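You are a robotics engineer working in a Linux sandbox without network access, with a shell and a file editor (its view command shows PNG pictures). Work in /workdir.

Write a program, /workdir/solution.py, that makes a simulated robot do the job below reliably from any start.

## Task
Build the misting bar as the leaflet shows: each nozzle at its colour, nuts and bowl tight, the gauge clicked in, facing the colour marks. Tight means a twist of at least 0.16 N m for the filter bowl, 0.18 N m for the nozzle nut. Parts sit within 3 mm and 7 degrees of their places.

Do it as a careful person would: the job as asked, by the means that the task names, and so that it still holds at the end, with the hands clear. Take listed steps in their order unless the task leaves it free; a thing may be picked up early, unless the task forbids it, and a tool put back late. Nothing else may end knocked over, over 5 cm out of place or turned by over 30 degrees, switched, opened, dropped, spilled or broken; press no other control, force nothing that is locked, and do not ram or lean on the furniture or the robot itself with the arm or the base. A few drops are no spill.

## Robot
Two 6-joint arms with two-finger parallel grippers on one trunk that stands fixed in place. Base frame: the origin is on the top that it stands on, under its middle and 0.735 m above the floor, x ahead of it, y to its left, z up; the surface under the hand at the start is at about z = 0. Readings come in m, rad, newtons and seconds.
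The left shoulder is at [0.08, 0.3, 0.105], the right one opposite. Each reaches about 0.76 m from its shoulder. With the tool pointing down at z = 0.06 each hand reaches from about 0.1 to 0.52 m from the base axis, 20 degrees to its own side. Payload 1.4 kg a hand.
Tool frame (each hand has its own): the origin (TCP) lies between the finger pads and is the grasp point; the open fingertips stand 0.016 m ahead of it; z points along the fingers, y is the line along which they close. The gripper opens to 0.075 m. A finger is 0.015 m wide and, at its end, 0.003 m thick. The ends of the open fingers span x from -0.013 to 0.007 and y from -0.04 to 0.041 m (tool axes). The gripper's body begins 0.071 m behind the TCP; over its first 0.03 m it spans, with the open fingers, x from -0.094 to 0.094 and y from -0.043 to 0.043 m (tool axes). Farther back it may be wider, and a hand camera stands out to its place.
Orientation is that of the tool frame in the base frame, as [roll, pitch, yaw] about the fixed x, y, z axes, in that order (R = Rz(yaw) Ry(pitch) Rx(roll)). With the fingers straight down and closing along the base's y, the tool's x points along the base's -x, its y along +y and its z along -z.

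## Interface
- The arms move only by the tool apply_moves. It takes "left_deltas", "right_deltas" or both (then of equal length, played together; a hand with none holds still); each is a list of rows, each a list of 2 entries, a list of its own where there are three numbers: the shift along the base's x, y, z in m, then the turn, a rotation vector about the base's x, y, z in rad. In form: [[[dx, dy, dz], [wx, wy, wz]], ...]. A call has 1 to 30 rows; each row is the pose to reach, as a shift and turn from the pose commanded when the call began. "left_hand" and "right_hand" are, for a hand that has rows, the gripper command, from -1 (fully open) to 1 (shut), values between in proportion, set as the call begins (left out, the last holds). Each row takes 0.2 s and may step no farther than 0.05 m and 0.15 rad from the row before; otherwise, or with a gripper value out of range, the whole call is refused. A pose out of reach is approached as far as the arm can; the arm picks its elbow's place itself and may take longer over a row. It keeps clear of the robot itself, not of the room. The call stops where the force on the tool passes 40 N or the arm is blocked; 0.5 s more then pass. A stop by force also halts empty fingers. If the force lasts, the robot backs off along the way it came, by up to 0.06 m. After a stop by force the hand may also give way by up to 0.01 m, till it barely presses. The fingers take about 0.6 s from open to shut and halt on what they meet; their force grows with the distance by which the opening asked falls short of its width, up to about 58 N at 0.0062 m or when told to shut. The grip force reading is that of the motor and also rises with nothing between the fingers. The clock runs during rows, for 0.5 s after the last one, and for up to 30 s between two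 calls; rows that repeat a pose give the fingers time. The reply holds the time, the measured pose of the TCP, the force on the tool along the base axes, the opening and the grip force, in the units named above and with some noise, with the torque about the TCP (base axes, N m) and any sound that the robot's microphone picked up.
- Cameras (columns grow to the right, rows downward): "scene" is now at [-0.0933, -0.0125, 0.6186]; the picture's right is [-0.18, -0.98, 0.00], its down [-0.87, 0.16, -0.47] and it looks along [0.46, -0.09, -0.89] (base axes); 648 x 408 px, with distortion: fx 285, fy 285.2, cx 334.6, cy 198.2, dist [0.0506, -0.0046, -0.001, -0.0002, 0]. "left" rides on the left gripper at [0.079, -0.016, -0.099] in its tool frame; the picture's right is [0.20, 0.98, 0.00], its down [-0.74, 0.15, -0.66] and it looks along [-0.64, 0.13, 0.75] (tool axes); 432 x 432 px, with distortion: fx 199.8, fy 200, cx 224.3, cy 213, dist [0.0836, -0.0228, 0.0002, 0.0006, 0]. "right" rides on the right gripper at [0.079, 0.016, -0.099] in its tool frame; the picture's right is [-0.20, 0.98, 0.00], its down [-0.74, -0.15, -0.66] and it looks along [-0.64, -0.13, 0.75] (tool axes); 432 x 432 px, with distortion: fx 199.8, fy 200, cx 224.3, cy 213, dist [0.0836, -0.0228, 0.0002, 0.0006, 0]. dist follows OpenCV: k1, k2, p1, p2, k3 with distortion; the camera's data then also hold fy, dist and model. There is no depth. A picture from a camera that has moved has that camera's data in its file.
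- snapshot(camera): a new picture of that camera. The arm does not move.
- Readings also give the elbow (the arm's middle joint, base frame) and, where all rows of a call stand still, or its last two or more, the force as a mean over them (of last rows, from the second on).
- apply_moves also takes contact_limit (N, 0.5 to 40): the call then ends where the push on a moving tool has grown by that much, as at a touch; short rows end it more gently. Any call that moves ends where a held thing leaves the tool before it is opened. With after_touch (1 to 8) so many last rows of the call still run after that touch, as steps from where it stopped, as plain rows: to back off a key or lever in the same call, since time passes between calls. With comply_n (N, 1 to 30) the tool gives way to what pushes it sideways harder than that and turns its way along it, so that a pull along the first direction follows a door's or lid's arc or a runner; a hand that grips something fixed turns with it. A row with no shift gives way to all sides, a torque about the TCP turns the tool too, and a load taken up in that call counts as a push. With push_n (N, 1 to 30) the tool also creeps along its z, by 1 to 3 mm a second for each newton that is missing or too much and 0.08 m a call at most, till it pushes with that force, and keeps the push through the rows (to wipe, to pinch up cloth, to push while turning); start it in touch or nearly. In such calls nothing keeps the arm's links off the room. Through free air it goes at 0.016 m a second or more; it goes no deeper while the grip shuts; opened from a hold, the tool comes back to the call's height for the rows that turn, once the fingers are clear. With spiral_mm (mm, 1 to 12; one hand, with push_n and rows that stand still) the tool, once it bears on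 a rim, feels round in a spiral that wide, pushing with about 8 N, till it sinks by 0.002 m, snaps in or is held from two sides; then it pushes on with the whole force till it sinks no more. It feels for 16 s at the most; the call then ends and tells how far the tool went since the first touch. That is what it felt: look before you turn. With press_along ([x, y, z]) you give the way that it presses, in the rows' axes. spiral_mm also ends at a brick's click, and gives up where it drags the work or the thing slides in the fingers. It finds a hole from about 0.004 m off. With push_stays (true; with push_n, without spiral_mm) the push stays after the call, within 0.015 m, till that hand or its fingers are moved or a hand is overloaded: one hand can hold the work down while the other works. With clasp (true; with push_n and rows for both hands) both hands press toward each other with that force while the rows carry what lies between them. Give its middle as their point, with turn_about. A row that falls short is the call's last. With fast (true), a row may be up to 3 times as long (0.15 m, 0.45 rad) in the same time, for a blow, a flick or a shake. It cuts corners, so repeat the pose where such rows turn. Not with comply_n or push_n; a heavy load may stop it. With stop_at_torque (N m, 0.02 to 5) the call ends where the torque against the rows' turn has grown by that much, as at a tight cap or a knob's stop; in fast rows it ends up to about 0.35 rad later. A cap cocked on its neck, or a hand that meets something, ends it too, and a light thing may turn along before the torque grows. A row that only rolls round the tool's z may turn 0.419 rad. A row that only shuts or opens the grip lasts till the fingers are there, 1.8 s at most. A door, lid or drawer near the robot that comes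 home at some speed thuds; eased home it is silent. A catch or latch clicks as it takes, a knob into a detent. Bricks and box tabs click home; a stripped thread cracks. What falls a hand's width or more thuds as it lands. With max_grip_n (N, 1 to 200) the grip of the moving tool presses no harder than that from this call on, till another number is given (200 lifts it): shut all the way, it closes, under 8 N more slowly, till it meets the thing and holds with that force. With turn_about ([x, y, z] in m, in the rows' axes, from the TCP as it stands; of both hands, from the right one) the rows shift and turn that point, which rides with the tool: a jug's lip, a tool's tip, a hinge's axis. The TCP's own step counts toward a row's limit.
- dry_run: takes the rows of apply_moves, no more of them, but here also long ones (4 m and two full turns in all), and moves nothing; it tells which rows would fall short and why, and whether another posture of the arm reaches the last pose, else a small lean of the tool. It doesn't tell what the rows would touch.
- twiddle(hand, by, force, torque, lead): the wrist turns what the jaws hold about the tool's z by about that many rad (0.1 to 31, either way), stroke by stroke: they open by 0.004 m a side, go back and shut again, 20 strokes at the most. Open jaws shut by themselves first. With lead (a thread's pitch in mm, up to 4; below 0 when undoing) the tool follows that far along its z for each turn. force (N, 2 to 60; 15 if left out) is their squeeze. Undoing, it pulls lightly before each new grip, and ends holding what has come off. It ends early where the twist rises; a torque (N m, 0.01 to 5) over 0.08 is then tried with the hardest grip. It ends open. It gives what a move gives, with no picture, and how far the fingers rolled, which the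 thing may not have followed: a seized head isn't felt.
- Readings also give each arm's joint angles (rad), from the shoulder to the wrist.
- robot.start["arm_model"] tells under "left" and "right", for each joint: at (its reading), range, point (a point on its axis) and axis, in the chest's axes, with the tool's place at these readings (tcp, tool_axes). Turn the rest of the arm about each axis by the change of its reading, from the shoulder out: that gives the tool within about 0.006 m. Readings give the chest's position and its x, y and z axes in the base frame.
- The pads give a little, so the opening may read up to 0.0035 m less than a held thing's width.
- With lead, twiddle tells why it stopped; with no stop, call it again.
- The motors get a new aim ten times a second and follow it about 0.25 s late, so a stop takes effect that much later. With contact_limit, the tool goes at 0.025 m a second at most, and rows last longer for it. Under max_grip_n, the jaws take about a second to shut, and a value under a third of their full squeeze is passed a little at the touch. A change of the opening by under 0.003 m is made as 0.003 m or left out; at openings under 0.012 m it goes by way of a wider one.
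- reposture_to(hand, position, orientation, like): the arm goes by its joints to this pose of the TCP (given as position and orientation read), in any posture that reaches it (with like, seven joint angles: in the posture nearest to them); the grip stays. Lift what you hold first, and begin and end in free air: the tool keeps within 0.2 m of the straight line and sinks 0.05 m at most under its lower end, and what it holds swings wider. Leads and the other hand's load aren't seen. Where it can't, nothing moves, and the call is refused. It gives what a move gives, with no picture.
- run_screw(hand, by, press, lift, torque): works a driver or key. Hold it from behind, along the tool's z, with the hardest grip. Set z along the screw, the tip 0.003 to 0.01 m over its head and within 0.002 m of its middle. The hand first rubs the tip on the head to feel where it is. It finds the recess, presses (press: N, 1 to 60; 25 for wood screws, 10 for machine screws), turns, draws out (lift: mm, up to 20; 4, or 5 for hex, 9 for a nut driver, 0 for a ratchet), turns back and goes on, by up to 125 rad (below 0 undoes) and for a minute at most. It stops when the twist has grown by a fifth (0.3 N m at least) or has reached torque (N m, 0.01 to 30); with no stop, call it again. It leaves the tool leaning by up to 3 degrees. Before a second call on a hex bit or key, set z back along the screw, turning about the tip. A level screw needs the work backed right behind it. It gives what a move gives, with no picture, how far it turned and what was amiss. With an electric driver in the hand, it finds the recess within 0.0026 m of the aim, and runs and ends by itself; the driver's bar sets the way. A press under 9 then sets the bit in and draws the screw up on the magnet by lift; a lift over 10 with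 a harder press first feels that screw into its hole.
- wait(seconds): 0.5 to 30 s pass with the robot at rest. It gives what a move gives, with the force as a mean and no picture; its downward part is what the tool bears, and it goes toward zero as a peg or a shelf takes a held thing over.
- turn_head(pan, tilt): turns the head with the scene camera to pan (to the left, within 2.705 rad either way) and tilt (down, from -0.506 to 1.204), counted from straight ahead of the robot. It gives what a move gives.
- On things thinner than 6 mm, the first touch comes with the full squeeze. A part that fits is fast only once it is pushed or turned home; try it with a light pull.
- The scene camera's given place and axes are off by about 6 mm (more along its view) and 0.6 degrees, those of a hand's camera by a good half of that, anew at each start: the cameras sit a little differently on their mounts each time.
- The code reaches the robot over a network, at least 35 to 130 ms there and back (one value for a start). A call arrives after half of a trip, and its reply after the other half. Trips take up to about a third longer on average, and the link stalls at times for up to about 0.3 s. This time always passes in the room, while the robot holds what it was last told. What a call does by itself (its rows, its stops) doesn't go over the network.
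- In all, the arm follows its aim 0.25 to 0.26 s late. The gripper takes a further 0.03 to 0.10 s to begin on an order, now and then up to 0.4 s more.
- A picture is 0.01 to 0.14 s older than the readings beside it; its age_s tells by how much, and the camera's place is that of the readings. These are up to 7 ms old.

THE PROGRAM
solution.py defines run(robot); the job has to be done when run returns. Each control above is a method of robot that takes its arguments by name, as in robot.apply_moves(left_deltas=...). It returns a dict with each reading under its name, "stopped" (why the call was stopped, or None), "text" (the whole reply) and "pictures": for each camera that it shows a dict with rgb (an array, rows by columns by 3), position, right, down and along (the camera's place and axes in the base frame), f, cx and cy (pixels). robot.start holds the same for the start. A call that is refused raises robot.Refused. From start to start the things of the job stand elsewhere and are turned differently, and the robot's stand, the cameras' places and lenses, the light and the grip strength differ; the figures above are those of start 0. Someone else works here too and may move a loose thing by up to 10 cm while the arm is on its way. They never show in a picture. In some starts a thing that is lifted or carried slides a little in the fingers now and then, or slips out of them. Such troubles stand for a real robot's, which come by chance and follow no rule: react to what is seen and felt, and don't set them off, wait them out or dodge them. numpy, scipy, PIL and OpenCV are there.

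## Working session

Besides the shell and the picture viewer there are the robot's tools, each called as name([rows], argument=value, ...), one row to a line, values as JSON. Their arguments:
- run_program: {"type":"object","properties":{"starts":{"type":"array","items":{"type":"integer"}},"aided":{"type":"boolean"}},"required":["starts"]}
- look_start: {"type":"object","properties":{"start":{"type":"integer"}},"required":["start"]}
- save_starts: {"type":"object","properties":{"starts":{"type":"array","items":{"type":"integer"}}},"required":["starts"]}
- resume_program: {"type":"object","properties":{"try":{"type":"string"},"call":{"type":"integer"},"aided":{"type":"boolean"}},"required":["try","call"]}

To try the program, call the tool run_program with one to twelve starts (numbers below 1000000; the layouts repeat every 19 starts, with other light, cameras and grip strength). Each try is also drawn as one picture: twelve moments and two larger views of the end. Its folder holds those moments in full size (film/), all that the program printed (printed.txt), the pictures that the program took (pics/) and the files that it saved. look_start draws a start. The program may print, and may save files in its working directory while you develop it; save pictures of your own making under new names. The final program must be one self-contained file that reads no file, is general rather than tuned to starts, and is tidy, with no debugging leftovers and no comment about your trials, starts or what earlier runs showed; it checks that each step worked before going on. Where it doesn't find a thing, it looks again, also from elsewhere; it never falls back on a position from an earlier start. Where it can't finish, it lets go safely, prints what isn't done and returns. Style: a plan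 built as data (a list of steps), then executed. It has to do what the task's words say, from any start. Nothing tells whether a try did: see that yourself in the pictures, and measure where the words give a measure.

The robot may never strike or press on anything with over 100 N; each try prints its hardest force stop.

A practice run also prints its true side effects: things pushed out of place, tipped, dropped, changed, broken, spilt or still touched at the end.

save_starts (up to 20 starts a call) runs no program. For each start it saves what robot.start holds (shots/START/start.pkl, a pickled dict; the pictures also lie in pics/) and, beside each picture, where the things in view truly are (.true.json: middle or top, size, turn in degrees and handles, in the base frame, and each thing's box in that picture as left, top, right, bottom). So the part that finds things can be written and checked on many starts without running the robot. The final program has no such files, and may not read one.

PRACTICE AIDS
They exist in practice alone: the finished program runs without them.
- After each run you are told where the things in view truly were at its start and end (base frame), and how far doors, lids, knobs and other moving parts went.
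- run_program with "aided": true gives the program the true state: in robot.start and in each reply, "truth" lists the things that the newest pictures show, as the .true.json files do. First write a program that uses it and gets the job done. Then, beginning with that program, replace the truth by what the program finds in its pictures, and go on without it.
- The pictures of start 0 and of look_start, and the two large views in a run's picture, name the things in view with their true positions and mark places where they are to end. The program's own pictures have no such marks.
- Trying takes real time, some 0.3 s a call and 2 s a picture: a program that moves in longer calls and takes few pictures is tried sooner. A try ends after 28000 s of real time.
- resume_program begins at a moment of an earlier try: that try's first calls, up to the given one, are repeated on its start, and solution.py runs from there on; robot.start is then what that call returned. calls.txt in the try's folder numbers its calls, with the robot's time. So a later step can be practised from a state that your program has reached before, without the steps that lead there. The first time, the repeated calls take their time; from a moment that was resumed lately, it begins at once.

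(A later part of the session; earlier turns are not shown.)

```bash
cd /workdir && cat src/m5_*.py
```

```text
from m4_rig import *  # dev
from devtrace import *  # dev

# ---------------------------------------------------------------- the lie of the land

class Terrain:
    """Height map of some bodies, for resting parts on them and for keeping the hands clear of them."""

    CELL, CORNER, SHAPE = 2 * MM, np.array([-0.25, -0.95]), (520, 950)
    MARGINS = np.array([0, 2, 4, 8, 14, 24]) * MM

    def __init__(self, bodies, walls=(), floor=0.0):
        self.walls = walls
        self.height = np.full(self.SHAPE, floor, np.float32)
        for body in bodies:
            cells, tops = self._patch(body)
            self.height[cells] = np.maximum(self.height[cells], tops)
        self.core = cv2.erode(self.height, np.ones((3, 3), np.uint8))
        self._grown = None

    def _cell(self, points):
        return np.clip(np.rint((points[..., :2] - self.CORNER) / self.CELL).astype(int), 0, np.array(self.SHAPE) - 1)

    def _patch(self, body):
        points = body.pose(body.model.points)
        known = body.footprint
        if known is None or known[0].shape != points.shape or abs(known[0] - points).max() > 0.5 * MM:
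            low, high = self._cell(points.min(0)), self._cell(points.max(0)) + 1
            grid = np.stack(np.meshgrid(*map(np.arange, low, high), indexing="ij"), -1)
            ground = np.c_[grid.reshape(-1, 2) * self.CELL + self.CORNER, np.zeros(grid.size // 2)]
            sky = points.mean(0) + 100 * Z
            rays = unit(ground - sky)
            depth = body.model.cast(body.pose.inv(sky), rays @ body.pose.R)[0]
            tops = np.maximum(sky[2] + np.minimum(depth, 200) * rays[:, 2], 0).reshape(grid.shape[:2])
            body.footprint = points, tuple(map(slice, low, high)), tops
        return body.footprint[1:]

    def under(self, points):
        cell = self._cell(points)
        return self.core[cell[..., 0], cell[..., 1]]

    def settled(self, model, pose):
        """The pose raised or lowered until the model touches the ground."""
        points = pose(model.points)
        return pose.shifted(Z * (self.under(points) - points[:, 2]).max())

    def clearance(self, points):
        """How far each point is from the nearest thing, up to the widest margin; negative inside it."""
        if self._grown is None:
            sizes = 2 * np.rint(self.MARGINS / self.CELL).astype(int) + 1
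            self._grown = np.stack([cv2.dilate(self.height, cv2.getStructuringElement(cv2.MORPH_ELLIPSE, (n, n)))
                                    for n in map(int, sizes)], -1)
        cell = self._cell(points)
        above = points[..., 2:].astype(np.float32) - self._grown[cell[..., 0], cell[..., 1]]
        return np.minimum(above, self.MARGINS.astype(np.float32)).max(-1)


# ---------------------------------------------------------------- finding parts by their colours and shapes

# Log brightness, log red/green and log blue/green of each material, then their spreads.
LOOKS = {
    "wood": (4.95, 0.175, -0.27, 0.27, 0.04, 0.05), "table": (4.95, -0.14, -0.07, 0.3, 0.05, 0.04),
    "stain": (4.8, -0.05, -0.16, 0.25, 0.07, 0.07), "rack": (4.55, 0.235, -0.28, 0.4, 0.05, 0.07),
    "hole": (3.8, 0.2, -0.22, 0.45, 0.09, 0.1), "plate": (4.75, 0, 0, 0.4, 0.05, 0.05),
    "pipe": (5.05, 0, 0, 0.3, 0.04, 0.04), "bore": (4.3, 0, 0, 0.45, 0.06, 0.06),
    "black": (3.9, 0.02, 0, 0.38, 0.07, 0.07), "pit": (3.4, 0.04, -0.03, 0.5, 0.13, 0.13),
    "red": (4.5, 0.88, -0.07, 0.3, 0.22, 0.1), "yellow": (4.75, 0.18, -1.1, 0.25, 0.07, 0.27),
    "green": (4.5, -0.62, -0.48, 0.3, 0.16, 0.13), "blue": (4.65, -0.45, 0.53, 0.3, 0.13, 0.12),
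    "orange": (4.75, 0.56, -0.57, 0.3, 0.1, 0.16), "seal": (4.35, 0.65, -0.18, 0.3, 0.17, 0.09),
    "white": (5.3, 0.025, -0.04, 0.24, 0.035, 0.045), "gauze": (4.5, 0.05, -0.06, 0.32, 0.05, 0.06),
    "mesh": (5.0, 0.015, -0.025, 0.33, 0.04, 0.055), "band": (5.0, 0.035, -0.075, 0.3, 0.04, 0.05),
    "glass": (4.95, -0.06, 0.02, 0.25, 0.045, 0.055), "brass": (4.25, 0.33, -0.95, 0.35, 0.1, 0.27),
}
STRAY = np.float32(1.0)


class Patch:
    """A sampled part of a picture, with the evidence that each material gives against what is known to be there."""

    def __init__(self, view, world, centre, half, stride):
        self.view, self.stride = view, stride
        steps = [c + stride * np.arange(-int(h / stride), int(h / stride) + 1) for c, h in zip(centre, half)]
        self.uv = np.stack(np.meshgrid(*steps), -1)
        self.shape = self.uv.shape[:2]
        self.rays = view.ray(self.uv.reshape(-1, 2))
        colour = np.log(sum(view.sample(self.uv + stride * np.array(e)) for e in
                            itertools.product((-0.25, 0.25), repeat=2)) / 4 + 12)
        self.features = np.stack([colour.mean(-1), colour[..., 0] - colour[..., 1], colour[..., 2] - colour[..., 1]], -1)
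        depth, _, _, material, _ = view.cast(world + view.robot, self.rays)
        self.depth, material = depth.reshape(self.shape), material.reshape(self.shape)
        blur = np.ones((2 * int(np.ceil(2.5 / stride)) + 1,) * 2, np.uint8)
        self._density = {}
        self.known = np.zeros(self.shape, np.float32)
        self.seen = view.inside(self.uv, 0)
        for m in np.unique(material):
            name, near = list(PALETTE)[m], cv2.dilate((material == m).astype(np.uint8), blur) > 0
            if name in ("unknown", "finger"):
                self.seen &= ~near
            else:
                for look in {"table": ("table", "stain"), "rack": ("rack", "wood")}.get(name, (name,)):
                    self.known = np.maximum(self.known, near * self.density(look))

    def density(self, name):
        if name not in self._density:
            mean, spread = np.float32(LOOKS[name][:3]), np.float32(LOOKS[name][3:])
            off = (((self.features - mean) / spread) ** 2).sum(-1)
            self._density[name] = (1 + off / 8) ** -5.5 / spread.prod()
        return self._density[name]

    def evidence(self, m):
        """From -1, where the picture shows what was known already, to 1, where it shows this material instead."""
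        ratio = (self.density(list(PALETTE)[m]) + STRAY) / (self.known + STRAY)
        return np.clip(np.log(ratio) / 2.5, -1, 1) * self.seen

    def paint(self, model, pose):
        """The model's material at each sample where it would show, else -1."""
        depth, piece, _ = model.cast(pose.inv(self.view.pose.p), self.rays @ pose.R)
        shows = depth.reshape(self.shape) < self.depth + 3 * MM
        return np.where(shows, model.material[piece].reshape(self.shape), -1)

    def match(self, model, pose):
        """Best summed evidence for the model near this pose, and the pose shifted there."""
        paint = self.paint(model, pose)
        rows, columns = np.nonzero(paint >= 0)
        if len(rows) < 4:
            return -np.inf, pose
        cut = paint[rows.min():rows.max() + 1, columns.min():columns.max() + 1]
        total = sum(cv2.matchTemplate(self.evidence(m), np.float32(cut == m), cv2.TM_CCORR) for m in np.unique(cut[cut >= 0]))
        row, column = np.unravel_index(total.argmax(), total.shape)
        middle = pose(model.centre)
        uv = self.view.pixel(middle) + self.stride * np.array([column - columns.min(), row - rows.min()])
        return total.max(), pose.shifted(self.view.at_height(uv, middle[2]) - middle)

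    def verdict(self, model, pose):
        """Summed evidence, the samples that show the model, and the share of its surroundings that look as expected."""
        paint = self.paint(model, pose)
        shows = (paint >= 0) & self.seen
        total = sum(self.evidence(m)[paint == m].sum() for m in np.unique(paint[shows]))
        grown = [cv2.dilate(np.uint8(paint >= 0), np.ones((n, n), np.uint8)) > 0 for n in (5, 11)]
        around = grown[1] & ~grown[0] & self.seen
        return total, shows.sum(), (self.known[around] > 3 * STRAY).mean() if around.any() else 1.0


@dataclass(eq=False)
class Part(Body):
    """A part of the kit. seat: its pose in the bar's frame once it is fitted. perch: a pose in which it is propped."""
    kind: Kind = None
    sure: float = 0.0
    seat: Pose = None
    perch: Pose = None

    @property
    def middle(self):
        return self.pose(self.model.centre)

    @property
    def tip(self):
        return angle_between(self.pose.axis, Z)


def patch_around(view, world, middle, radius, samples=15):
    half = radius * view.focal[0] / max((middle - view.pose.p) @ view.pose.R[:, 2], 0.05)
    return Patch(view, world, view.pixel(middle), (half, half), max(half / samples, 1.0))


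def exposure(view, part, world):
    """Share of the part that the view shows unhidden."""
    points = part.pose(part.model.points[::5])
    ahead = (points - view.pose.p) @ view.pose.R[:, 2] > 0.04
    depth = view.cast([b for b in world if b is not part] + view.robot, unit(points - view.pose.p))[0]
    return (ahead & view.inside(view.pixel(points), 4) & (depth > norm(points - view.pose.p, axis=1) - 6 * MM)).mean()


def judge(part, views, world):
    """Evidence for the part in square millimetres, its mean per sample, and how ordinary its surroundings look."""
    others = [b for b in world if b is not part]
    area = total = count = 0
    ordinary = []
    for view in views:
        patch = patch_around(view, others, part.middle, 1.5 * part.model.girth)
        evidence, shown, around = patch.verdict(part.model, part.pose)
        area += evidence * (patch.stride * norm(part.middle - view.pose.p) / view.focal[0] / MM) ** 2
        total, count = total + evidence, count + shown
        ordinary.append(around)
    return area / len(views), total / max(count, 8), np.mean(ordinary)


class Finder:
    """Tells which loose part lies at a place and how, given the ground that it may rest on."""

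    def __init__(self, ground, board):
        self.ground, self.board = ground, board

    def sockets(self, kind):
        """Where the foot of such a part is when it stands in one of its holes on the board."""
        return self.board.pose((np.reshape(kind.sockets, (-1, 4))[:, :3] - kind.stem[0] * Z) * MM)

    def rest_of(self, part):
        """The nearest pose in which the part could be at rest, and how firmly to believe in it."""
        pose = part.pose
        if part.perch:
            return part.perch, (0.002, 0.002, 0.002, 0.06, 0.06, 0.5)
        upright = pose.turned(turn_onto(pose.axis, Z), part.middle)
        for place, (*_, bore) in zip(self.sockets(part.kind), part.kind.sockets):
            loose = bore - part.kind.stem[1] > 3
            if part.tip < (24 if loose else 12) * DEG and min(norm((place - p)[:2]) for p in (upright.p, pose.p)) < 6 * MM:
                lean = 0.06 if part.kind.round or not loose else 0.2
                return Pose(place, upright.R), (0.002, 0.002, 0.001, lean, lean, 0.5)
        if part.tip < 5 * DEG:
            return self.ground.settled(part.model, upright), (0.004, 0.004, 0.001, 0.03, 0.03, 0.5)
        lying = min((about(Y, tip * DEG)[2] for tip in part.kind.rests), key=lambda up: abs(up[2] - pose.axis[2])
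                    - (not part.kind.round) * up @ pose.R[2])
        if part.kind.round:
            lying = np.r_[unit(pose.R[2, :2]) * abs(lying[0]), lying[2]]
        if angle_between(lying, pose.R[2]) < 12 * DEG:
            pose = pose.turned(turn_onto(pose.R @ lying, Z), part.middle)
            return self.ground.settled(part.model, pose), (0.004, 0.004, 0.0012, 0.05, 0.05, 0.3)
        return self.ground.settled(part.model, pose), (0.004, 0.004, 0.0015, 0.12, 0.12, 0.3)

    def refine(self, part, views, world, reaches=((6, 4), (3, 2), (2,))):
        for reach in reaches:
            anchor, sigmas = self.rest_of(part)
            fit = fit_body(part, views, world, stiffness(sigmas), reach, anchor)
        return fit

    def guesses(self, kind, patch, middle):
        """For each way of resting, the best matching poses of this kind around a point seen in the patch."""
        view, centre = patch.view, kind.model.centre

        def match(R, socket):
            if socket is not None:
                return patch.match(kind.model, Pose(socket, R))
            place = middle
            for _ in range(2):
                pose = self.ground.settled(kind.model, Pose(place - R @ centre, R))
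                place = view.at_height(view.pixel(middle), pose(centre)[2])
            return patch.match(kind.model, pose.shifted(place - pose(centre)))

        rests = [(about(Y, tip * DEG), None) for tip in kind.rests] + [(about(X, 68 * DEG), None)] * (not kind.round)
        for socket in self.sockets(kind):
            if norm(view.at_height(view.pixel(middle), socket[2] + centre[2]) - socket - centre) < 0.02:
                rests.append((np.eye(3), socket))
        for rest, socket in rests:
            if kind.round and abs(rest[2, 2]) > 0.99:
                yield match(rest, socket)
                continue
            step = 30 * DEG
            best = max((match(about(Z, yaw) @ rest, socket) for yaw in np.arange(12) * step), key=lambda m: m[0])
            for step in (step / 2, step / 4):
                best = max([best] + [match(about(Z, yaw) @ best[1].R, socket) for yaw in (-step, step)], key=lambda m: m[0])
            yield best

    def follow_up(self, part, view, world, reach=0.012):
        """Finds a known part again near where it was. Returns how sure that is."""
        score, pose = patch_around(view, world, part.middle, part.model.girth + reach, 40).match(part.model, part.pose)
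        if score > 3 and not part.perch:
            part.pose = pose
        self.appraise(part, [view], world)
        return part.sure

    def appraise(self, part, views, world):
        """Fits the part to the views that show it. Returns its worth, and sets how sure it is."""
        usable = [view for view in views if exposure(view, part, world) > 0.65]
        part.sure = 0.0
        if not usable:
            return 0.0
        fit = self.refine(part, usable, world)
        area, mean, ordinary = judge(part, usable, world)
        part.sure = min(fit.quality / (0.42 if len(usable) > 1 else 0.52), mean / 0.35, ordinary / 0.55)
        log("   app", part.kind.name, mm(part.middle), round(part.tip / DEG), len(usable), np.round([area, mean, ordinary, fit.quality], 2)) if S.verbose else 0  # dev
        return max(area, 0) * fit.quality

    def identify(self, kinds, middle, views, world, reach=0.008):
        """The part of one of these kinds that best explains the views near a point, or None."""
        patch = patch_around(views[0], world, middle, 1.5 * max(k.model.girth for k in kinds) + reach, 24)
        guesses = sorted(((score, kind, pose) for kind in kinds for score, pose in self.guesses(kind, patch, middle)),
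                         key=lambda g: -g[0])
        parts = [Part(kind.model, pose, kind=kind) for score, kind, pose in guesses[:6] if score > max(0.55 * guesses[0][0], 3)]
        worths = [self.appraise(part, views, world) * (part.sure > 0.7) for part in parts]
        return parts[np.argmax(worths)] if any(worths) else None

    def blobs(self, kinds, view, world):
        """Places where the view shows something new in the colours of these kinds, with the kinds that may be there."""
        size = np.array(view.image.shape[1::-1])
        patch = Patch(view, world, size / 2, size / 2 - 2, 2.0)
        place = view.pose.p + patch.rays.reshape(*patch.shape, 3) * patch.depth[..., None]
        within = (patch.depth < 0.8) & (place[..., 0] > -0.12) & (place[..., 0] < 0.7) & (abs(place[..., 1]) < 0.8)
        groups = {}
        for kind in kinds:
            groups.setdefault(kind.shade, []).append(kind)
        found = []
        for shade, group in groups.items():
            new = np.uint8(within & (np.max([patch.evidence(MATERIAL[name]) for name in shade], 0) > 0.6))
            count, labels, stats, centres = cv2.connectedComponentsWithStats(
                cv2.morphologyEx(new, cv2.MORPH_OPEN, np.ones((2, 2), np.uint8)))
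            for i in range(1, count):
                uv = patch.uv[0, 0] + patch.stride * (centres[i] - 0.5)
                depth = np.median(patch.depth[labels == i])
                area = stats[i, cv2.CC_STAT_AREA] * (patch.stride * depth / view.focal[0] / MM) ** 2
                if 50 < area < 9000:
                    found.append((area, view.pose.p + view.ray(uv) * (depth - 15 * MM), group))
        return [f[1:] for f in sorted(found, key=lambda f: -f[0])]
```

```bash
cd /workdir && cat src/m7_*.py
```

```text
from m6_arm import *  # dev

# ---------------------------------------------------------------- planning: clearances, routes, grasps

@functools.lru_cache(None)
def hand_points(width):
    """Points all over the hand at an opening in mm, and the clearance that each must keep."""
    sections = np.array([(s[0][2], s[0][0], s[3][0], s[0][1], s[3][1]) for s in FINGER_SECTIONS[::-1]], float)
    points = []
    for z in (16, 9, 1, -10, -23, -36, -52, -68):
        back, front, inner, outer = (np.interp(z, sections[:, 0], column) for column in sections.T[1:])
        points += [(x, side * (width / 2 + y), z) for side in (-1, 1) for y in (inner, outer)
                   for x in np.linspace(back, front, int((front - back) / (7 - z / 10)) + 2)]
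    points += itertools.product(np.linspace(-96, 8, 6), np.linspace(-45, 45, 5), [-70])
    points += itertools.product((-96, -44, 8), (-45, 0, 45), (-100, -135, -170))
    points += itertools.product((40, 70, 96), (-36, 0, 36), (-76, -100, -130))
    points = np.array(points) * MM
    return points, np.interp(points[:, 2], [-0.06, 0.016], [6 * MM, 0.3 * MM])


def balls(hand, q):
    """The arm as balls, from the shoulder to the fingertips: centres and radii."""
    tool, (root, elbow, forearm, wrist) = chain(hand, q)
    centres = [root, (2 * root + elbow) / 3, (root + 2 * elbow) / 3, elbow, (elbow + forearm) / 2, forearm, wrist,
               tool([-0.044, 0, -0.1]), tool([0.079, 0, -0.099]), tool([-0.02, 0, -0.04]), tool.p]
    return np.stack(centres, -2), np.array([50, 45, 45, 55, 50, 50, 45, 60, 30, 50, 30]) * MM


@dataclass
class Grasps:
    """The ways to hold a kind of part: tool poses in its frame, with width, tilt from its axis, style and cost."""
    tool: Pose
    width: np.ndarray
    tilt: np.ndarray
    style: np.ndarray
    cost: np.ndarray


@functools.lru_cache(None)
def grasps_of(kind):
    rows, style = [], 0
    for width, level, overs in kind.holds:
        pads = hand_points(round(width))[0]
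        for spin, over in itertools.product((0,) if kind.round else (0, 180), overs):
            style += 1
            for tilt in np.arange(-175, 181, 5) * DEG:
                R = about(Z, spin * DEG) @ about(Y, -tilt) @ DOWN
                tool = Pose(level * MM * Z + R @ np.array([-1, 0, over - 16]) * MM, R)
                if kind.model.distance(tool(pads)).min() > -1.2 * MM:
                    rows.append((tool.p, R, width * MM, tilt, style, 0.5 * (1 - over / overs[0])))
    p, R, *rest = map(np.array, zip(*rows))
    return Grasps(Pose(p, R), *rest)


@dataclass(eq=False)
class Hole:
    """Where a part's foot goes in: the mouth in the frame of a body, how far below the mouth the part is let go,
    the heights above the mouth at which the foot is lined up, how far off the middle it may be, and the part
    that has to be there already."""
    body: Body
    mouth: np.ndarray
    depth: float
    hovers: tuple = (0.004,)
    play: float = 0.0008
    under: Part = None


@dataclass(eq=False)
class Station:
    """A pose in which a part is taken or put.

    lift: the straight way up from it. slack: how far the part may lean when let go there.
    tilt: how far the tool may lean from the part's axis. gap: how much wider than the part the fingers open."""
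    pose: Pose
    lift: float = 0.02
    slack: float = 0.0
    tilt: float = np.pi
    cost: float = 0.0
    gap: float = 0.013
    hole: Hole = None


class Planner:
    """Finds clear routes, grasps, and places to put a part down for a better grasp."""

    TRANSIT, APART = 0.075, 0.05
    EFFORT = np.array([1.5, 1.5, 1.2, 0.8, 0.8, 0.6])

    def __init__(self, arms):
        self.arms = arms
        self.lookouts = {arm: self.postures(arm.hand) for arm in arms}

    @staticmethod
    def postures(hand, count=5000):
        """A stock of postures with the hand above everything on the bench."""
        swing, reach, height, tilt, lean, roll = np.random.default_rng(0).uniform(
            (-1.5, 0.1, 0.11, -0.3, -0.4, -1.9), (1.6, 0.56, 0.24, 0.9, 0.4, 1.9), (count, 6)).T
        facing = about(Z, SIDE[hand] * swing)
        place = shoulder(hand) * [1, 1, 0] + facing[:, :, 0] * reach[:, None] + np.outer(height, Z)
        q = inverse(hand, Pose(place, facing @ about(Y, -tilt) @ about(X, lean) @ about(Z, roll) @ DOWN))
        return q[joint_room(q) > 0.12]

    def other(self, arm):
        return self.arms[arm is self.arms[0]]

    def room(self, arm, q, width, terrain, load=None, others=True):
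        """Clearance to spare in each of these postures, with the points of a load in the tool's frame.

        others: whether the other arm counts where it is now, rather than out of the way."""
        points, margins = hand_points(round(width / MM))
        if load is not None:
            points, margins = np.r_[points, load], np.r_[margins, np.zeros(len(load))]
        spare = (terrain.clearance(arm.rig.tool(q)(points)) - margins).min(-1)
        centres, radii = balls(arm.hand, q)
        shell = centres[:, 4:7, None] + 0.055 * np.array([X, Y, -Y, -Z])
        spare = np.minimum(spare, terrain.clearance(shell).min((1, 2)))
        own = norm(centres[:, 7:, None] - centres[:, None, :3], axis=-1) - radii[7:, None] - radii[:3]
        spare = np.minimum(spare, own.min((1, 2)) - 0.007)
        for point, normal in terrain.walls:
            spare = np.minimum(spare, ((point - centres[:, 1:]) @ normal - radii[1:]).min(1) - 0.025)
        other = self.other(arm)
        return np.minimum(spare, self.apart(arm, q, other, other.q if others else HOMES[0]) - self.APART + 0.01)

    @staticmethod
    def apart(arm, q, other, other_q):
        """Distance of one arm in each of these postures from the other arm in one posture."""
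        centres, radii = balls(arm.hand, q)
        return (norm(centres[:, :, None] - balls(other.hand, other_q)[0], axis=-1) - radii[:, None] - radii).min((1, 2))

    def route(self, arm, goal, width, terrain, load=None):
        """Joint waypoints that take the arm clear of everything to the goal, or None."""
        ends = np.array([arm.links, goal])
        tools, spare = arm.rig.tool(ends), self.room(arm, ends, width, terrain, load)
        tips = np.vstack([hand_points(round(width / MM))[0][::3]] + [load] * (load is not None))
        lowest = tools(tips)[..., 2].min(1)

        def clear(q, want):
            poses = arm.rig.tool(q)
            away = poses.p[:, None] - tools.p
            floor = np.minimum((lowest - 0.01 + np.maximum(norm(away[..., :2], axis=-1) - 0.025, 0)).min(1), self.TRANSIT)
            need = np.minimum((spare - 2 * MM + 0.1 * norm(away, axis=-1)).min(1), want)
            return (poses(tips)[..., 2].min(1) >= floor) & (self.room(arm, q, width, terrain, load) >= need)

        def passable(a, b, want):
            path = subdivided(arm.hand, np.array([a, b]), 0.012, 0.08)
            return clear(path[::4], want).all() and clear(path, want).all()

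        lifts = [ends - SHOULDER * angle for angle in (0.07, 0.15, 0.26, 0.42)]
        lifts += [arm.rig.joints(tools.shifted(rise * Z)) for rise in (0.02, 0.045, 0.08, 0.13)]
        stock = self.lookouts[arm]
        detours = stock[np.argsort(norm((stock[:, None] - ends) * self.EFFORT, axis=-1).sum(1))[:400:6]]
        for want, extra in itertools.product((0.016, 0.007), ([], [detours, HOMES])):
            nodes = np.vstack(lifts + extra)
            nodes = nodes[joint_room(nodes) >= min(joint_room(ends).min(), 0.02)]
            nodes = np.vstack([ends, nodes[clear(nodes, want)] if len(nodes) else nodes])
            costs, checked = norm((nodes[:, None] - nodes) * self.EFFORT, axis=-1) + 0.05, set()
            for _ in range(400):
                before = dijkstra(costs, indices=1, return_predecessors=True)[1]
                if before[0] < 0:
                    break
                way = [0]
                while way[-1] != 1:
                    way.append(before[way[-1]])
                for leg in sorted(set(zip(way, way[1:])) - checked, key=min):
                    checked.add(leg)
                    if not passable(*nodes[list(leg)], want):
                        costs[leg] = costs[leg[::-1]] = 0
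                        break
                else:
                    return nodes[way[1:]]
        return None

    def rate(self, arm, tools, width, station, terrain, leeway=0.0):
        """Cost of using each of these tool poses at the station; infinite where the arm cannot.

        leeway, from 0 to 1, eats into the safety margins."""
        cost = np.full(len(tools.p), np.inf)
        i = np.flatnonzero((tools.axis[:, 2] < 0.1 * leeway - 0.35) & (abs(tools.R[:, 2, 1]) < 0.65))
        if not len(i):
            return cost
        q = arm.rig.joints(tools[i])
        reach = np.minimum(joint_room(q), joint_room(arm.rig.joints(tools[i].shifted(station.lift * Z))) + 0.04)
        i, q, reach = (values[reach > 0.09 - 0.05 * leeway] for values in (i, q, reach))
        for each in np.unique(width[i]):
            k = width[i] == each
            spare = self.room(arm, q[k], each + station.gap, terrain, others=False) + 0.002 * leeway
            lean = angle_between(tools.axis[i[k]], -Z)
            cost[i[k]] = (np.where(spare > 0, 0.8 * np.exp(-np.maximum(spare, 0) / 0.002), np.inf)
                          + 1.5 * np.exp(-reach[k] / 0.15) + 0.8 * lean**2 + 3 * tools.R[i[k], 2, 1] ** 2
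                          + 0.05 * q[k, 5] ** 2 + 0.5 * (q[k, 4] - np.pi / 2) ** 2)
        return cost

    @staticmethod
    def spins(kind, pose):
        """The poses that are the same to this kind of part, beginning with the one whose y is level."""
        if not kind.round:
            return Pose(pose.p[None], pose.R[None])
        level = turn_onto(Z, pose.axis) @ about(Z, np.arctan2(pose.axis[1], pose.axis[0]))
        return Pose(np.tile(pose.p, (24, 1)), level @ about(Z, np.arange(24) * np.pi / 12))

    def options(self, arm, kind, station, terrain, leeway):
        """For each grasp of the kind, its least cost at the station and the tool pose that has it."""
        grasps, spins = grasps_of(kind), self.spins(kind, station.pose)
        tools = spins[:, None] @ grasps.tool
        usable = np.broadcast_to(abs(grasps.tilt) <= station.tilt + 1e-6, tools.p.shape[:2])
        cost, widths = np.full(usable.shape, np.inf), np.broadcast_to(grasps.width, usable.shape)
        cost[usable] = self.rate(arm, tools[usable], widths[usable], station, terrain, leeway)
        return cost.min(0), tools[cost.argmin(0), np.arange(cost.shape[1])]

    def first_leg(self, kind, source, goal, tiers, options, shunned):
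        """The arm, grasp, tool pose and station of the first carry on the best way from source to goal, or None.

        tiers: groups of stations on the way, each tried only if those before offer no good way.
        options: gives each arm's options at a station. shunned: (arm, tool pose) of grasps that have failed."""
        grasps = grasps_of(kind)
        leaning = abs((grasps.tilt[:, None] - grasps.tilt + np.pi) % (2 * np.pi) - np.pi)
        leaning[grasps.style[:, None] != grasps.style] = np.inf
        stations, takes, puts, leg = [], [], [], None
        for good, tier in zip((3.5, 7.0, np.inf), itertools.chain([[source, goal]], tiers)):
            for station in tier:
                found = options(station)
                penalty = np.where(leaning <= station.slack + 1e-6, 2.5 * np.minimum(leaning, 1), np.inf)
                stations.append(station)
                takes.append(np.array([cost + grasps.cost for cost, _ in found]))
                puts.append(np.array([(cost + penalty).min(1) + station.cost for cost, _ in found]))
                if station is source:
                    tools = [tool for _, tool in found]
                    for arm, tool in shunned:
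                        a = self.arms.index(arm)
                        takes[0][a] += 1.5 * (norm(tools[a].minus(tool)[:, 3:], axis=1) < 12 * DEG)
            legs = np.array([[(take + put).min() for put in puts] for take in takes])
            rest = np.where(np.arange(len(stations)) == 1, 0, np.inf)
            for _ in range(3):
                rest[2:] = (legs + rest).min(1)[2:]
            best = (legs[0] + rest).argmin()
            total = legs[0, best] + rest[best]
            if total < np.inf:
                a, g = np.unravel_index((takes[0] + puts[best]).argmin(), takes[0].shape)
                leg = self.arms[a], g, tools[a][g], stations[best]
                S.total = total  # dev
            if total < good:
                break
        return leg

    def way(self, part, goal, tiers, terrain, shunned):
        """The first carry for a part, with the width to which the fingers open; or None.

        Where no square grasp fits, the fingers come askew and turn the part as they close."""
        kind = part.kind
        centre = part.pose(kind.holds[0][1] * MM * Z)
        options = functools.lru_cache(None)(
            lambda station, leeway: [self.options(arm, kind, station, terrain, leeway) for arm in self.arms])
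        for leeway, skew in ((0, 0), (1, 0), (1, 25), (1, -25), (1, 45), (1, -45)):
            source = Station(part.pose.turned(about(Z, skew * DEG), centre), gap=0.013 + 0.0003 * abs(skew) * kind.round)
            leg = self.first_leg(kind, source, goal, tiers, lambda s: options(s, leeway * (s in (source, goal))), shunned)
            if leg:
                arm, grasp, tool, station = leg
                width = grasps_of(kind).width[grasp]
                S.grasp = grasp, leeway, skew  # dev
                return arm, tool, width, min(width + source.gap, arm.OPEN), station
        return None

    def put_pose(self, arm, station, terrain):
        """The best tool pose for putting the held part at the station, or None."""
        kind, in_hand = arm.part.kind, arm.in_hand
        leans = np.arange(-station.slack, station.slack + 1e-6, 5 * DEG)
        tools = self.spins(kind, station.pose)[:, None] @ Pose(np.zeros((len(leans), 3)), about(in_hand.R[1], leans)) @ in_hand.inv
        tools = Pose(tools.p.reshape(-1, 3), tools.R.reshape(-1, 3, 3))
        if not station.hole:
            parts = tools @ in_hand
            tools = tools.shifted((station.pose(kind.model.centre) - parts(kind.model.centre)) * [1, 1, 0])
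            points = (tools @ in_hand)(kind.model.points)
            tools = tools.shifted(Z * (terrain.under(points) - points[..., 2]).max(1)[:, None])
        for leeway in (0.0, 1.0):
            cost = self.rate(arm, tools, np.full(len(tools.p), arm.width), station, terrain, leeway)
            cost += 2.5 * np.tile(abs(leans), len(cost) // len(leans)) + 0.15 * norm(tools.minus(arm.tool)[:, 3:], axis=1)
            if cost.min() < np.inf:
                return tools[cost.argmin()]
        return None

    def stroke(self, kind, foot, terrain):
        """The arm and tool poses of the best clockwise stroke for screwing a part down, or None."""
        (width, level, _), best = kind.turning, (0, None)
        for arm, tilt in itertools.product(self.arms, (0, 5, 10, 15, 20)):
            outward = foot - shoulder(arm.hand)
            yaws = np.arctan2(outward[1], outward[0]) + np.arange(100, -101, -5) * DEG
            R = about(Y, -tilt * DEG) @ DOWN
            tools = Pose(foot, about(Z, yaws)) @ Pose((level + 6) * MM * Z + R @ np.array([-1, 0, -10]) * MM, R)
            q = arm.rig.joints(tools)
            free = joint_room(q) > 0.12
            if free.any():
                free[free] = self.room(arm, q[free], (width + 14) * MM, terrain, others=False) > 0.004
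                run = max(np.split(np.arange(len(q)), np.flatnonzero(~free)), key=len)
                run = run[free[run]]
                if len(run) > 8 and 5 * len(run) - 3 * tilt + 100 > best[0]:
                    best = 5 * len(run) - 3 * tilt + 100, (arm, tools[run])
        return best[1]
```

```bash
cd /workdir && cat src/m8_*.py src/m9_*.py
```

```text
from m7_plan import *  # dev
from devtrace import *  # dev

# ---------------------------------------------------------------- what the cameras tell of the bench

KIT = {SCREEN: 1, BOWL: 1, STRAINER: 4, NUT: 4, GAUGE: 1, **{kind: 1 for kind in NOZZLES.values()}}


def wood_gains(rgb):
    """Channel gains that give the board's wood its usual colour, or None if too little of it shows."""
    pixels = rgb[::4, ::4].reshape(-1, 3) + 1.0
    red, blue = np.log(pixels[:, 0] / pixels[:, 1]), np.log(pixels[:, 1] / pixels[:, 2])
    wood = (red > 0.13) & (red < 0.36) & (blue > 0.2) & (blue < 0.6) & (pixels[:, 1] > 60)
    return COLOURS[MATERIAL["wood"]] / np.median(pixels[wood], 0) if wood.sum() > 300 else None


def find_bar(view):
    """The bar and the colours of its marks from the filter's end on, found by the row of marks; or None."""
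    size = np.array(view.image.shape[1::-1])
    patch = Patch(view, [], size / 2, size / 2 - 2, 1.0)
    spots = []
    for colour in MARKS:
        count, _, stats, centres = cv2.connectedComponentsWithStats(np.uint8(patch.density(colour) > 8))
        spots += [(colour, view.at_height(patch.uv[0, 0] + centres[i], 19.4 * MM))
                  for i in range(1, count) if stats[i, cv2.CC_STAT_AREA] > 12]
    best, best_quality = None, 0.3
    for (_, first), (_, last) in itertools.permutations(spots, 2):
        if abs(norm(first - last) + PORT_Y[-1] * MM) > 0.015:
            continue
        places = np.linspace(first, last, 4)
        row = [min(spots, key=lambda s: norm(s[1] - place)) for place in places]
        marks = tuple(colour for colour, _ in row)
        if len(set(marks)) == 4 and norm(np.array([p for _, p in row]) - places, axis=1).max() < 0.012:
            R = about(Z, np.arctan2(-(first - last)[0], (first - last)[1]))
            bar = Body(bar_model(marks), Pose(places.mean(0) - R @ np.array([-35.4, np.mean(PORT_Y), 19.4]) * MM, R))
            fit = fit_body(bar, [view], [Body(board_model(), bar.pose)], stiffness([0.01, 0.01, 1e-5, 1e-4, 1e-4, 0.1]))
            if fit.quality > best_quality:
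                best, best_quality = (bar, marks), fit.quality
    return best


def prior_about(point, origin, sigmas, R):
    """Information matrix for a pose at origin whose standard deviations hold at another point, along the axes R."""
    lever = np.eye(6)
    lever[:3, 3:] = np.cross(np.eye(3), point - origin).T
    return lever.T @ stiffness(sigmas, R) @ lever


class Bench:
    """The fixed things, the loose parts, and the looking that keeps them up to date."""

    def __init__(self, robot, arms):
        self.robot, self.arms = robot, arms
        self.gains = {camera: [] for camera in ("scene", *SIDE)}
        self.parts, self.fixtures, self.backdrop = [], [Body(stand_model(), Pose())], []
        self.bar = self.board = self.marks = self.landmark = self.finder = None
        self.phantoms, self.floor, self.looks = [], 0.075, 0
        self._terrain = None, None
        self.lenses = {arm: self.view(arm.hand, robot.start["pictures"][arm.hand]) for arm in arms}

    def view(self, camera, picture):
        gains = wood_gains(picture["rgb"])
        if gains is not None and len(self.gains[camera]) < 15:
            self.gains[camera].append(gains)
        return View(picture, np.median(self.gains[camera], 0) if self.gains[camera] else 1.0)

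    def lay_out(self, bar, marks):
        self.bar, self.marks, self.board = bar, marks, Body(board_model(), bar.pose)
        self.fixtures[1:] = [bar, self.board, Body(surroundings_model(), bar.pose)]
        self.backdrop = [Body(backdrop_model(), bar.pose)]
        self.move_bar(bar.pose)

    def move_bar(self, pose):
        """Sets the bar's pose, and with it the poses of the parts on it."""
        self.bar.pose = pose
        fitted = [part for part in self.parts if part.seat]
        for part in fitted:
            part.pose = pose @ part.seat
        pieces = self.board.model.pieces + self.bar.model.pieces_at(self.board.pose.inv @ pose)
        self.landmark = Body(Model(pieces), self.board.pose)
        self.finder = Finder(Terrain([self.board, self.bar] + fitted), self.board)

    def world(self, but=None):
        return self.fixtures + self.backdrop + [part for part in self.parts if part is not but]

    def terrain(self, but=None):
        bodies = [body for body in self.world(but) if body not in self.backdrop]
        key = [self.floor] + [(body, body.pose) for body in bodies]
        if key != self._terrain[0]:
            corner = self.board.pose(np.array([TABLE_X[1], TABLE_Y[1], 0]) * MM)
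            self._terrain = key, Terrain(bodies, [(corner, normal) for normal in self.board.pose.R.T[:2]], self.floor)
        return self._terrain[1]

    def overview(self):
        """A picture from the head."""
        view = self.view("scene", self.robot.snapshot(camera="scene")["pictures"]["scene"])
        view.robot = [Body(limb_model(arm.hand, arm.q, True), Pose()) for arm in self.arms]
        return view

    def look(self, arm):
        """A picture from a hand, with the camera's pose as the calibration has it."""
        view = self.view(arm.hand, self.robot.snapshot(camera=arm.hand)["pictures"][arm.hand])
        q = inverse(arm.hand, view.pose @ arm.rig.mount.inv)
        if abs(q - arm.q).max() < 0.02:
            arm.q = q
        self.looks += 1
        view.arm, view.links, view.number = arm, arm.links, self.looks
        view.robot = [Body(hand_model(arm.width), Pose())] + [
            Body(limb_model(each.hand, each.q, each is not arm), Pose()) for each in self.arms]
        self.seat(view)
        keep(view)  # dev
        return view

    @staticmethod
    def seat(view):
        view.pose, view.robot[0].pose = view.arm.rig.camera(view.links), view.arm.rig.tool(view.links)

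    def sight_fingers(self, view):
        arm, fingers = view.arm, view.robot[0]
        anchor = fingers.pose
        if not arm.finger_sightings:
            shift, middle = view.best_shift(fingers, [self.landmark], 10)
            fingers.pose = anchor.shifted((view.ray(middle + shift) - view.ray(middle)) * 0.125)
        fit = fit_body(fingers, [view], [self.landmark], stiffness([0.003] * 3 + [0.002] * 3), anchor=anchor)
        if fit.quality > 0.5:
            R = view.pose.R
            arm.finger_sightings[view.number] = view.pose.inv(fingers.pose.p), R.T @ fit.information[:3, :3] @ R

    def calibrate(self, arm, views, search=0, sigmas=(0.008,) * 3 + (0.05,) * 3):
        """Fits the arm's calibration to what its views show of the bar, the board and its own open fingers."""
        others = [b for b in self.world() if b not in (self.bar, self.board)]
        for view in views:
            self.seat(view)
            if self.floor:
                self.sight_fingers(view)
            fit = fit_camera(view, self.landmark, others, search, sigmas)
            arm.sightings.pop(view.number, None)
            if fit.quality > 0.4 and fit.count > 100:
                arm.sightings[view.number] = view.links, view.pose, fit.information
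            shot(view, [self.landmark], f"cal {fit.quality:.2f} {fit.count}")  # dev
        if arm.sightings:
            misses = arm.rig.solve(list(arm.sightings.values()), list(arm.finger_sightings.values()))
            log("cal", arm.hand, f"{fit.quality:.2f}", fit.count, misses[-1:].round(1), len(misses), (misses > 5).sum(), misses.round(1) if len(views) > 1 else "")  # dev
        for view in views:
            self.seat(view)

    def sight(self, body, view, hiding=()):
        """The bar or the board as this view has it, which takes out what is left of the arm's errors; or None."""
        seen = Body((self.bar if body is self.bar else self.landmark).model, body.pose)
        world = [b for b in self.world() if b not in (body, self.bar)] + list(hiding)
        prior = prior_about(view.arm.tool.p, body.pose.p, (0.002, 0.002, 0.001, 0.003, 0.003, 0.005), np.eye(3))
        fit = fit_body(seen, [view], world, prior, (6, 4, 3, 2), gap=3.0)
        point = body.pose.inv(view.arm.tool.p)  # dev
        log("   sight %.2f" % fit.quality, fit.count, mm(seen.pose(point) - body.pose(point)), (rotvec(seen.pose.R @ body.pose.R.T) / DEG).round(2))  # dev
        return seen if fit.quality > 0.45 else None

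    def sharpness(self, arm, cameras, points):
        """How well each camera pose would show each point, from 0 to 1."""
        lens = self.lenses[arm]
        if not lens.robot:
            lens.robot, lens.pose = [Body(hand_model(arm.OPEN), arm.rig.mount.inv)], Pose()
            grid = np.stack(np.meshgrid(*(np.arange(0, n, 4) for n in lens.image.shape[1::-1])), -1)
            free = lens.cast(lens.robot, lens.ray(grid.reshape(-1, 2)))[1].reshape(grid.shape[:2]) < 0
            lens.margin = cv2.distanceTransform(np.pad(np.uint8(free), 1), cv2.DIST_L2, 3)[1:-1, 1:-1]
        columns = []
        for some in np.array_split(points, len(points) // 40 + 1):
            local = cameras.inv(some)
            cell = np.clip(lens.pixel(local) / 4, 0, np.array(lens.margin.shape[::-1]) - 1).astype(int)
            far = norm(local, axis=-1)
            steep = (cameras.p[:, None, 2] - some[:, 2]) / far
            columns.append(np.float32(np.clip((lens.margin[cell[..., 1], cell[..., 0]] - 2) / 5, 0, 1)
                                      * np.clip((0.42 - far) / 0.2, 0, 1) * np.clip((steep - 0.35) / 0.35, 0, 1)))
        return np.hstack(columns)

    def sides(self, middle, views, world):
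        """The views that show a point clearly, the nearest first."""
        def clear(view):
            ray = middle - view.pose.p
            return (ray @ view.pose.axis > 0.05 and norm(ray) < 0.45 and view.inside(view.pixel(middle), 15)
                    and view.cast(world + view.robot, unit(ray)[None])[0][0] > norm(ray) - 0.012)
        return sorted(filter(clear, views), key=lambda view: norm(middle - view.pose.p))

    def missing(self):
        held = [arm.part for arm in self.arms if arm.part]
        return [kind for kind, count in KIT.items() if sum(p.kind is kind for p in self.parts + held) < count]

    def gone(self, part, view, shown):
        """Whether the view, which has to show this share of the part's place, has it empty. Forgets the part if so."""
        world = self.world() + [arm.part for arm in self.arms if arm.part is not None and arm is view.arm]
        if norm(part.middle - view.pose.p) > 0.28 or exposure(view, part, world) < shown:
            return False
        evidence = judge(part, [view], world)[1]
        log("   there %.2f" % evidence, part.kind.name) if shown < 0.8 else 0  # dev
        if evidence < -0.3:
            self.parts.remove(part)
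            shot(view, [part], f"gone {evidence:.2f}", part.middle)  # dev
            compare(f"GONE {evidence:.2f}", part)  # dev
        return evidence < -0.3

    def audit(self, view):
        """Forgets the parts that the view plainly shows to be gone, and looks in it for those that are missing."""
        for part in list(self.parts):
            self.gone(part, view, 0.8)
        if self.missing():
            self.discover([view])

    def discover(self, views, earlier=()):
        """Adds the parts of the kit that are not yet known and that these views show. Returns the doubtful finds."""
        leads = [(norm(middle - view.pose.p) + 0.2 * (self.finder.ground.under(middle) > 0.015), view, middle, kinds)
                 for view in views for middle, kinds in self.finder.blobs(self.missing(), view, self.world())]
        tried, doubtful = [], []
        for _, view, middle, kinds in sorted(leads, key=lambda lead: lead[0]):
            kinds = [kind for kind in kinds if kind in self.missing()]
            if not kinds or sum(norm(middle - place) < 0.02 for place in tried) > 1:
                continue
            sides = self.sides(middle, [*views, *earlier], self.world())
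            if view not in sides or any(part.model.distance(part.pose.inv(middle)[None])[0] < 0.004 for part in self.parts):
                continue
            tried.append(middle)
            part = self.finder.identify(kinds, middle, [view] + [v for v in sides if v is not view][:2], self.world())
            if part and all(norm(part.middle - other.middle) > 0.012 for other in self.parts + self.phantoms):
                (self.parts if part.sure >= 1 else doubtful).append(part)
                shot(view, [part], f"found {part.kind.name} {part.sure:.2f}", part.middle)  # dev
                compare(f"found {part.sure:.2f}", part)  # dev
        return sorted((part for part in doubtful if part.kind in self.missing()), key=lambda part: -part.sure)

    def spots(self, part, count):
        """Free places on the board for putting the part down, spread over the reach of both arms."""
        grid = self.board.pose(np.array(list(itertools.product(range(-160, 125, 20), range(-410, 395, 20), [9]))) * MM)
        disc = np.concatenate([r * about(Z, np.arange(20) * np.pi / 10)[:, :, 0] for r in np.linspace(0, 1, 7)])
        under = [self.terrain(part).under(grid[:, None] + disc * (part.model.girth + margin)) for margin in (0.008, 0.03)]
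        reach = np.array([norm((grid - shoulder(hand))[:, :2], axis=1) for hand in SIDE])
        free = (under[0].min(1) > 0.008) & (under[1].max(1) < 0.01) & (abs(reach.min(0) - 0.28) < 0.1)
        grid, reach = grid[free], reach[:, free]
        if not len(grid):
            return grid
        chosen = [reach.max(0).argmin(), (norm(grid - part.middle, axis=1) + abs(reach.min(0) - 0.27)).argmin()]
        while len(chosen) < count:
            chosen.append((norm(grid[:, None] - grid[chosen], axis=-1).min(1) - 0.15 * norm(grid - part.middle, axis=1)).argmax())
        return grid[chosen]

    def waystations(self, part):
        """Where the part may be put down on its way: first standing or in its holes, then lying."""
        kind, standing, lying = part.kind, [], []
        for (*mouth, bore), foot in zip(kind.sockets, self.finder.sockets(kind)):
            if all(norm((other.middle - foot)[:2]) > 0.02 for other in self.parts if other is not part):
                play = min((bore - kind.stem[1]) / 2, 2.2)
                hole = Hole(self.board, np.array(mouth) * MM, min(kind.stem[0], 11) * MM, play=play * MM)
                slack, cost = (0, 1.6) if play < 1.5 else (15 if kind.round else 10, 0.9)
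                standing += [Station(Pose(foot, about(Z, yaw * DEG)), slack=slack * DEG, tilt=50 * DEG, cost=cost, hole=hole)
                             for yaw in range(0, 1 if kind.round else 360, 15)]
        for (tip, slack), (rank, spot) in itertools.product(kind.parkings, enumerate(self.spots(part, 8))):
            for yaw in range(0, 360 if tip else 1, 30) if rank < 3 or not tip else ():
                R = about(Z, yaw * DEG) @ about(Y, tip * DEG)
                pose = self.finder.ground.settled(kind.model, Pose(spot - R @ kind.model.centre, R))
                (lying if tip else standing).append(Station(pose, slack=slack * DEG, cost=1.5 if tip else 0.8))
        return standing, lying
from m8_bench import *  # dev

# ---------------------------------------------------------------- moving about and looking for things

class Scout:
    """Takes the hands from place to place and to where their cameras show what is needed."""

    def __init__(self, robot):
        self.robot = robot
        self.arms = [Arm(robot, hand) for hand in SIDE]
        self.bench, self.planner = Bench(robot, self.arms), Planner(self.arms)
        self.lookouts = self.planner.lookouts
        S.bench = self.bench  # dev

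    @staticmethod
    def load(arm):
        return arm.in_hand(arm.part.model.points[::2]) if arm.part else None

    @staticmethod
    def check(arm, stopped=None):
        """Raises a setback if the arm has lost what it held or was stopped."""
        if arm.part and (stopped and "left" in stopped or arm.width < arm.holding - 0.006):
            name, arm.part = arm.part.kind.name, None
            raise Setback(f"the {name} slipped out of the fingers", arm.tool.p)
        if stopped:
            raise Setback(f"the {arm.hand} arm was stopped: {stopped}")

    def go(self, arm, goal, width=None):
        """Takes the arm to these joint angles by a clear way. Returns whether there was one."""
        if not arm.aim_known:
            arm.anchor()
        route = self.planner.route(arm, goal, max(width or 0, arm.width), self.bench.terrain(), self.load(arm))
        if route is not None:
            self.check(arm, arm.follow(route, 0.9, width=width))
        return route is not None

    def retire(self, arm, postures=()):
        """Raises the arm out of the way, and most of all out of the way of these postures of the other arm."""
        other = self.planner.other(arm)
        apart = np.min([self.planner.apart(arm, HOMES, other, q) for q in [other.q, *postures]], 0)
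        room = self.planner.room(arm, HOMES, arm.width, self.bench.terrain(), self.load(arm))
        order = np.argsort(-np.minimum(apart, 0.1), kind="stable")
        for home in HOMES[order[room[order] > 0.007]]:
            if abs(arm.q - home).max() < 0.05 or self.go(arm, home):
                return
        raise Setback(f"the {arm.hand} arm cannot get out of the way")

    def make_way(self, arm, postures, distance=0.08):
        """Sends the other arm aside if it is nearer than this to any of these postures of the arm."""
        other = self.planner.other(arm)
        if self.planner.apart(arm, postures, other, other.q).min() < distance:
            self.retire(other, postures)

    def travel(self, arm, goal, width=None):
        """Takes the arm to these joint angles, after sending the other arm aside if need be."""
        for distance in (0.08, np.inf):
            self.make_way(arm, np.linspace(arm.q, goal, 7), distance)
            if self.go(arm, goal, width):
                return
        raise Setback(f"no clear way for the {arm.hand} arm")

    def look_from_best(self, worths):
        """Takes a picture from the clear lookout that is worth most, less the way there; None if there is none."""
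        offers, most = [], max(worth.max() for worth in worths.values())
        for arm, worth in worths.items():
            q = self.lookouts[arm]
            score = worth - 0.06 * most * abs(q - arm.q).max(1)
            order = np.argsort(-score)[:200]
            room = self.planner.room(arm, q[order], arm.OPEN, self.bench.terrain(), others=False)
            offers += [(score[i], arm, q[i]) for i in order[(room > 0.016) & (worth[order] > 0)][:2]]
        for _, arm, q in sorted(offers, key=lambda offer: -offer[0]):
            try:
                self.travel(arm, q, arm.OPEN)
                return self.bench.look(arm)
            except Setback as setback:
                print(setback)
        return None

    def look_at(self, point, unlike=(), arms=None):
        """A close picture of a point, from another side than these views."""
        worths = {}
        for arm in arms or self.arms:
            cameras = arm.rig.camera(self.lookouts[arm])
            worths[arm] = self.bench.sharpness(arm, cameras, point[None])[:, 0] * (1.3 - 2 * norm(cameras.p - point, axis=1))
            for view in unlike:
                worths[arm] *= np.clip(angle_between(cameras.p - point, view.pose.p - point) / (45 * DEG), 0.05, 1)
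        return self.look_from_best(worths)

    def spot_bar(self):
        """The bar and its marks as the head sees them, after moving the arms and the head if need be."""
        found = find_bar(self.bench.overview())
        for pan, tilt in ((0, 1.1), (0.45, 1.0), (-0.3, 1.0), (0.2, 0.85)):
            if found:
                break
            for arm in self.arms:
                if self.bench.bar:
                    self.retire(arm)
                else:
                    arm.anchor(HOMES[0])
            self.robot.turn_head(pan=pan, tilt=tilt)
            found = find_bar(self.bench.overview())
        if not found:
            raise Setback("the bar is not in sight", bar_moved=True)
        log("bar", mm(found[0].pose.p), rotvec(found[0].pose.R) / DEG, found[1])  # dev
        return found

    def follow_bar(self):
        """Finds the bar again on its board, first from the head and then from close by."""
        bench, views = self.bench, []
        for arm in self.arms:
            self.retire(arm)
        bench.move_bar(self.spot_bar()[0].pose)
        for _ in range(2):
            views += filter(None, [self.look_at(bench.bar.pose(np.array([-0.02, 0, 0.05])), views,
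                                                [arm for arm in self.arms if not arm.part])])
        bar = Body(bench.bar.model, bench.bar.pose)
        fit = fit_body(bar, views, bench.world(), stiffness([0.01, 0.01, 1e-5, 1e-4, 1e-4, 0.1]), (14, 10, 6, 4, 3, 2))
        if fit.quality > 0.45:
            bench.move_bar(bar.pose)

    def ground(self):
        """Points all over the table where a part may lie, and how likely each is."""
        grid = np.array(list(itertools.product(range(-400, 200, 30), range(-470, 510, 30), [15]))) * MM
        ground = self.bench.board.pose(grid)
        free = Terrain(self.bench.fixtures).under(ground) < 0.03
        return ground[free], np.where((grid[free, 0] > -0.26) & (abs(grid[free, 1]) < 0.48), 1.0, 0.15)

    def shown(self, view, ground):
        """How well the view shows each point of the ground."""
        rays = ground - view.pose.p
        open_ = view.cast(self.bench.world() + view.robot, unit(rays))[0] > norm(rays, axis=1) - 0.015
        return self.bench.sharpness(view.arm, view.pose[None], ground)[0] * open_

    def novelty(self, arm, views):
        """How unlike the postures of these views each lookout is."""
        novelty = np.ones(len(self.lookouts[arm]))
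        for view in views:
            if view.arm is arm:
                off = (self.lookouts[arm] - view.links) / [0.6, 0.8, 0.8, 0.6, 0.5, 1.2]
                novelty *= 1 - 0.9 * np.exp(-(off**2).sum(1))
        return novelty

    def survey(self):
        """Calibrates each arm on the bar, then looks over the whole bench for the parts."""
        bench = self.bench
        bench.lay_out(*self.spot_bar())
        for arm in self.arms:
            arm.sightings.clear()
        along_bar = bench.bar.pose(np.array(list(itertools.product((-35, 10), range(-190, 190, 30), [50]))) * MM)
        views, (ground, unseen) = [], self.ground()
        for arm in self.arms:
            q = self.lookouts[arm]
            cameras, height = arm.rig.camera(q), forward(arm.hand, q).p[:, 2]
            of_bar, of_ground = (bench.sharpness(arm, cameras, points) for points in (along_bar, ground))
            own = np.clip(0.6 + 4 * SIDE[arm.hand] * ground[:, 1], 0, 1)
            for _ in range(14):
                if len(arm.sightings) < 5:
                    worth = of_bar.mean(1) * (height > (0.125 if arm.sightings else 0.17)) * self.novelty(arm, views)
                else:
                    worth = of_ground @ np.float32(unseen * own) * self.novelty(arm, views)
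                    if worth.max() < 4:
                        break
                view = self.look_from_best({arm: worth})
                if view:
                    views.append(view)
                    bench.calibrate(arm, [view], 32 if len(arm.sightings) < 3 else 12)
                    unseen *= 1 - self.shown(view, ground)
            bench.calibrate(arm, [view for view in views if view.arm is arm])
            if len(arm.sightings) < 4:
                raise Setback(f"the {arm.hand} arm could not be calibrated")
            log("rig", arm.rig.x[:6] / DEG, mm(arm.rig.x[6:12]), arm.rig.x[12:15] / DEG, mm(arm.rig.x[15:18]))  # dev
        self.search(KIT, ground, unseen, views, bench.discover(views), 10)
        bench.floor = 0.0

    def search(self, kinds, ground, unseen, views, doubtful, looks):
        """Looks at doubtful finds and at the unseen ground until no part of these kinds is missing."""
        bench, examined = self.bench, []
        sight = functools.lru_cache(None)(lambda arm: bench.sharpness(arm, arm.rig.camera(self.lookouts[arm]), ground))
        for _ in range(looks):
            wanted = [kind for kind in bench.missing() if kind in kinds]
            log("missing", [k.name for k in wanted], len(doubtful))  # dev
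            if not wanted:
                return
            doubtful = [part for part in doubtful
                        if part.kind in wanted and sum(norm(part.middle - place) < 0.02 for place in examined) < 2]
            if doubtful:
                examined.append(doubtful.pop(0).middle)
                view = self.look_at(examined[-1], bench.sides(examined[-1], views, bench.world())[:2])
            else:
                view = self.look_from_best({arm: sight(arm) @ np.float32(unseen) * self.novelty(arm, views)
                                            for arm in self.arms})
            if view:
                unseen = unseen * (1 - 0.9 * self.shown(view, ground))
                doubtful = bench.discover([view], views) + doubtful
                views = views[-20:] + [view]

    def search_again(self, kind, place=None):
        """Looks for a part that has gone missing, first around the place where it was last seen."""
        ground, unseen = self.ground()
        if place is not None:
            unseen = unseen * (0.1 + 1 / (1 + (norm((ground - place)[:, :2], axis=1) / 0.09) ** 4))
        self.search([kind], ground, unseen, [], [], 30)
```

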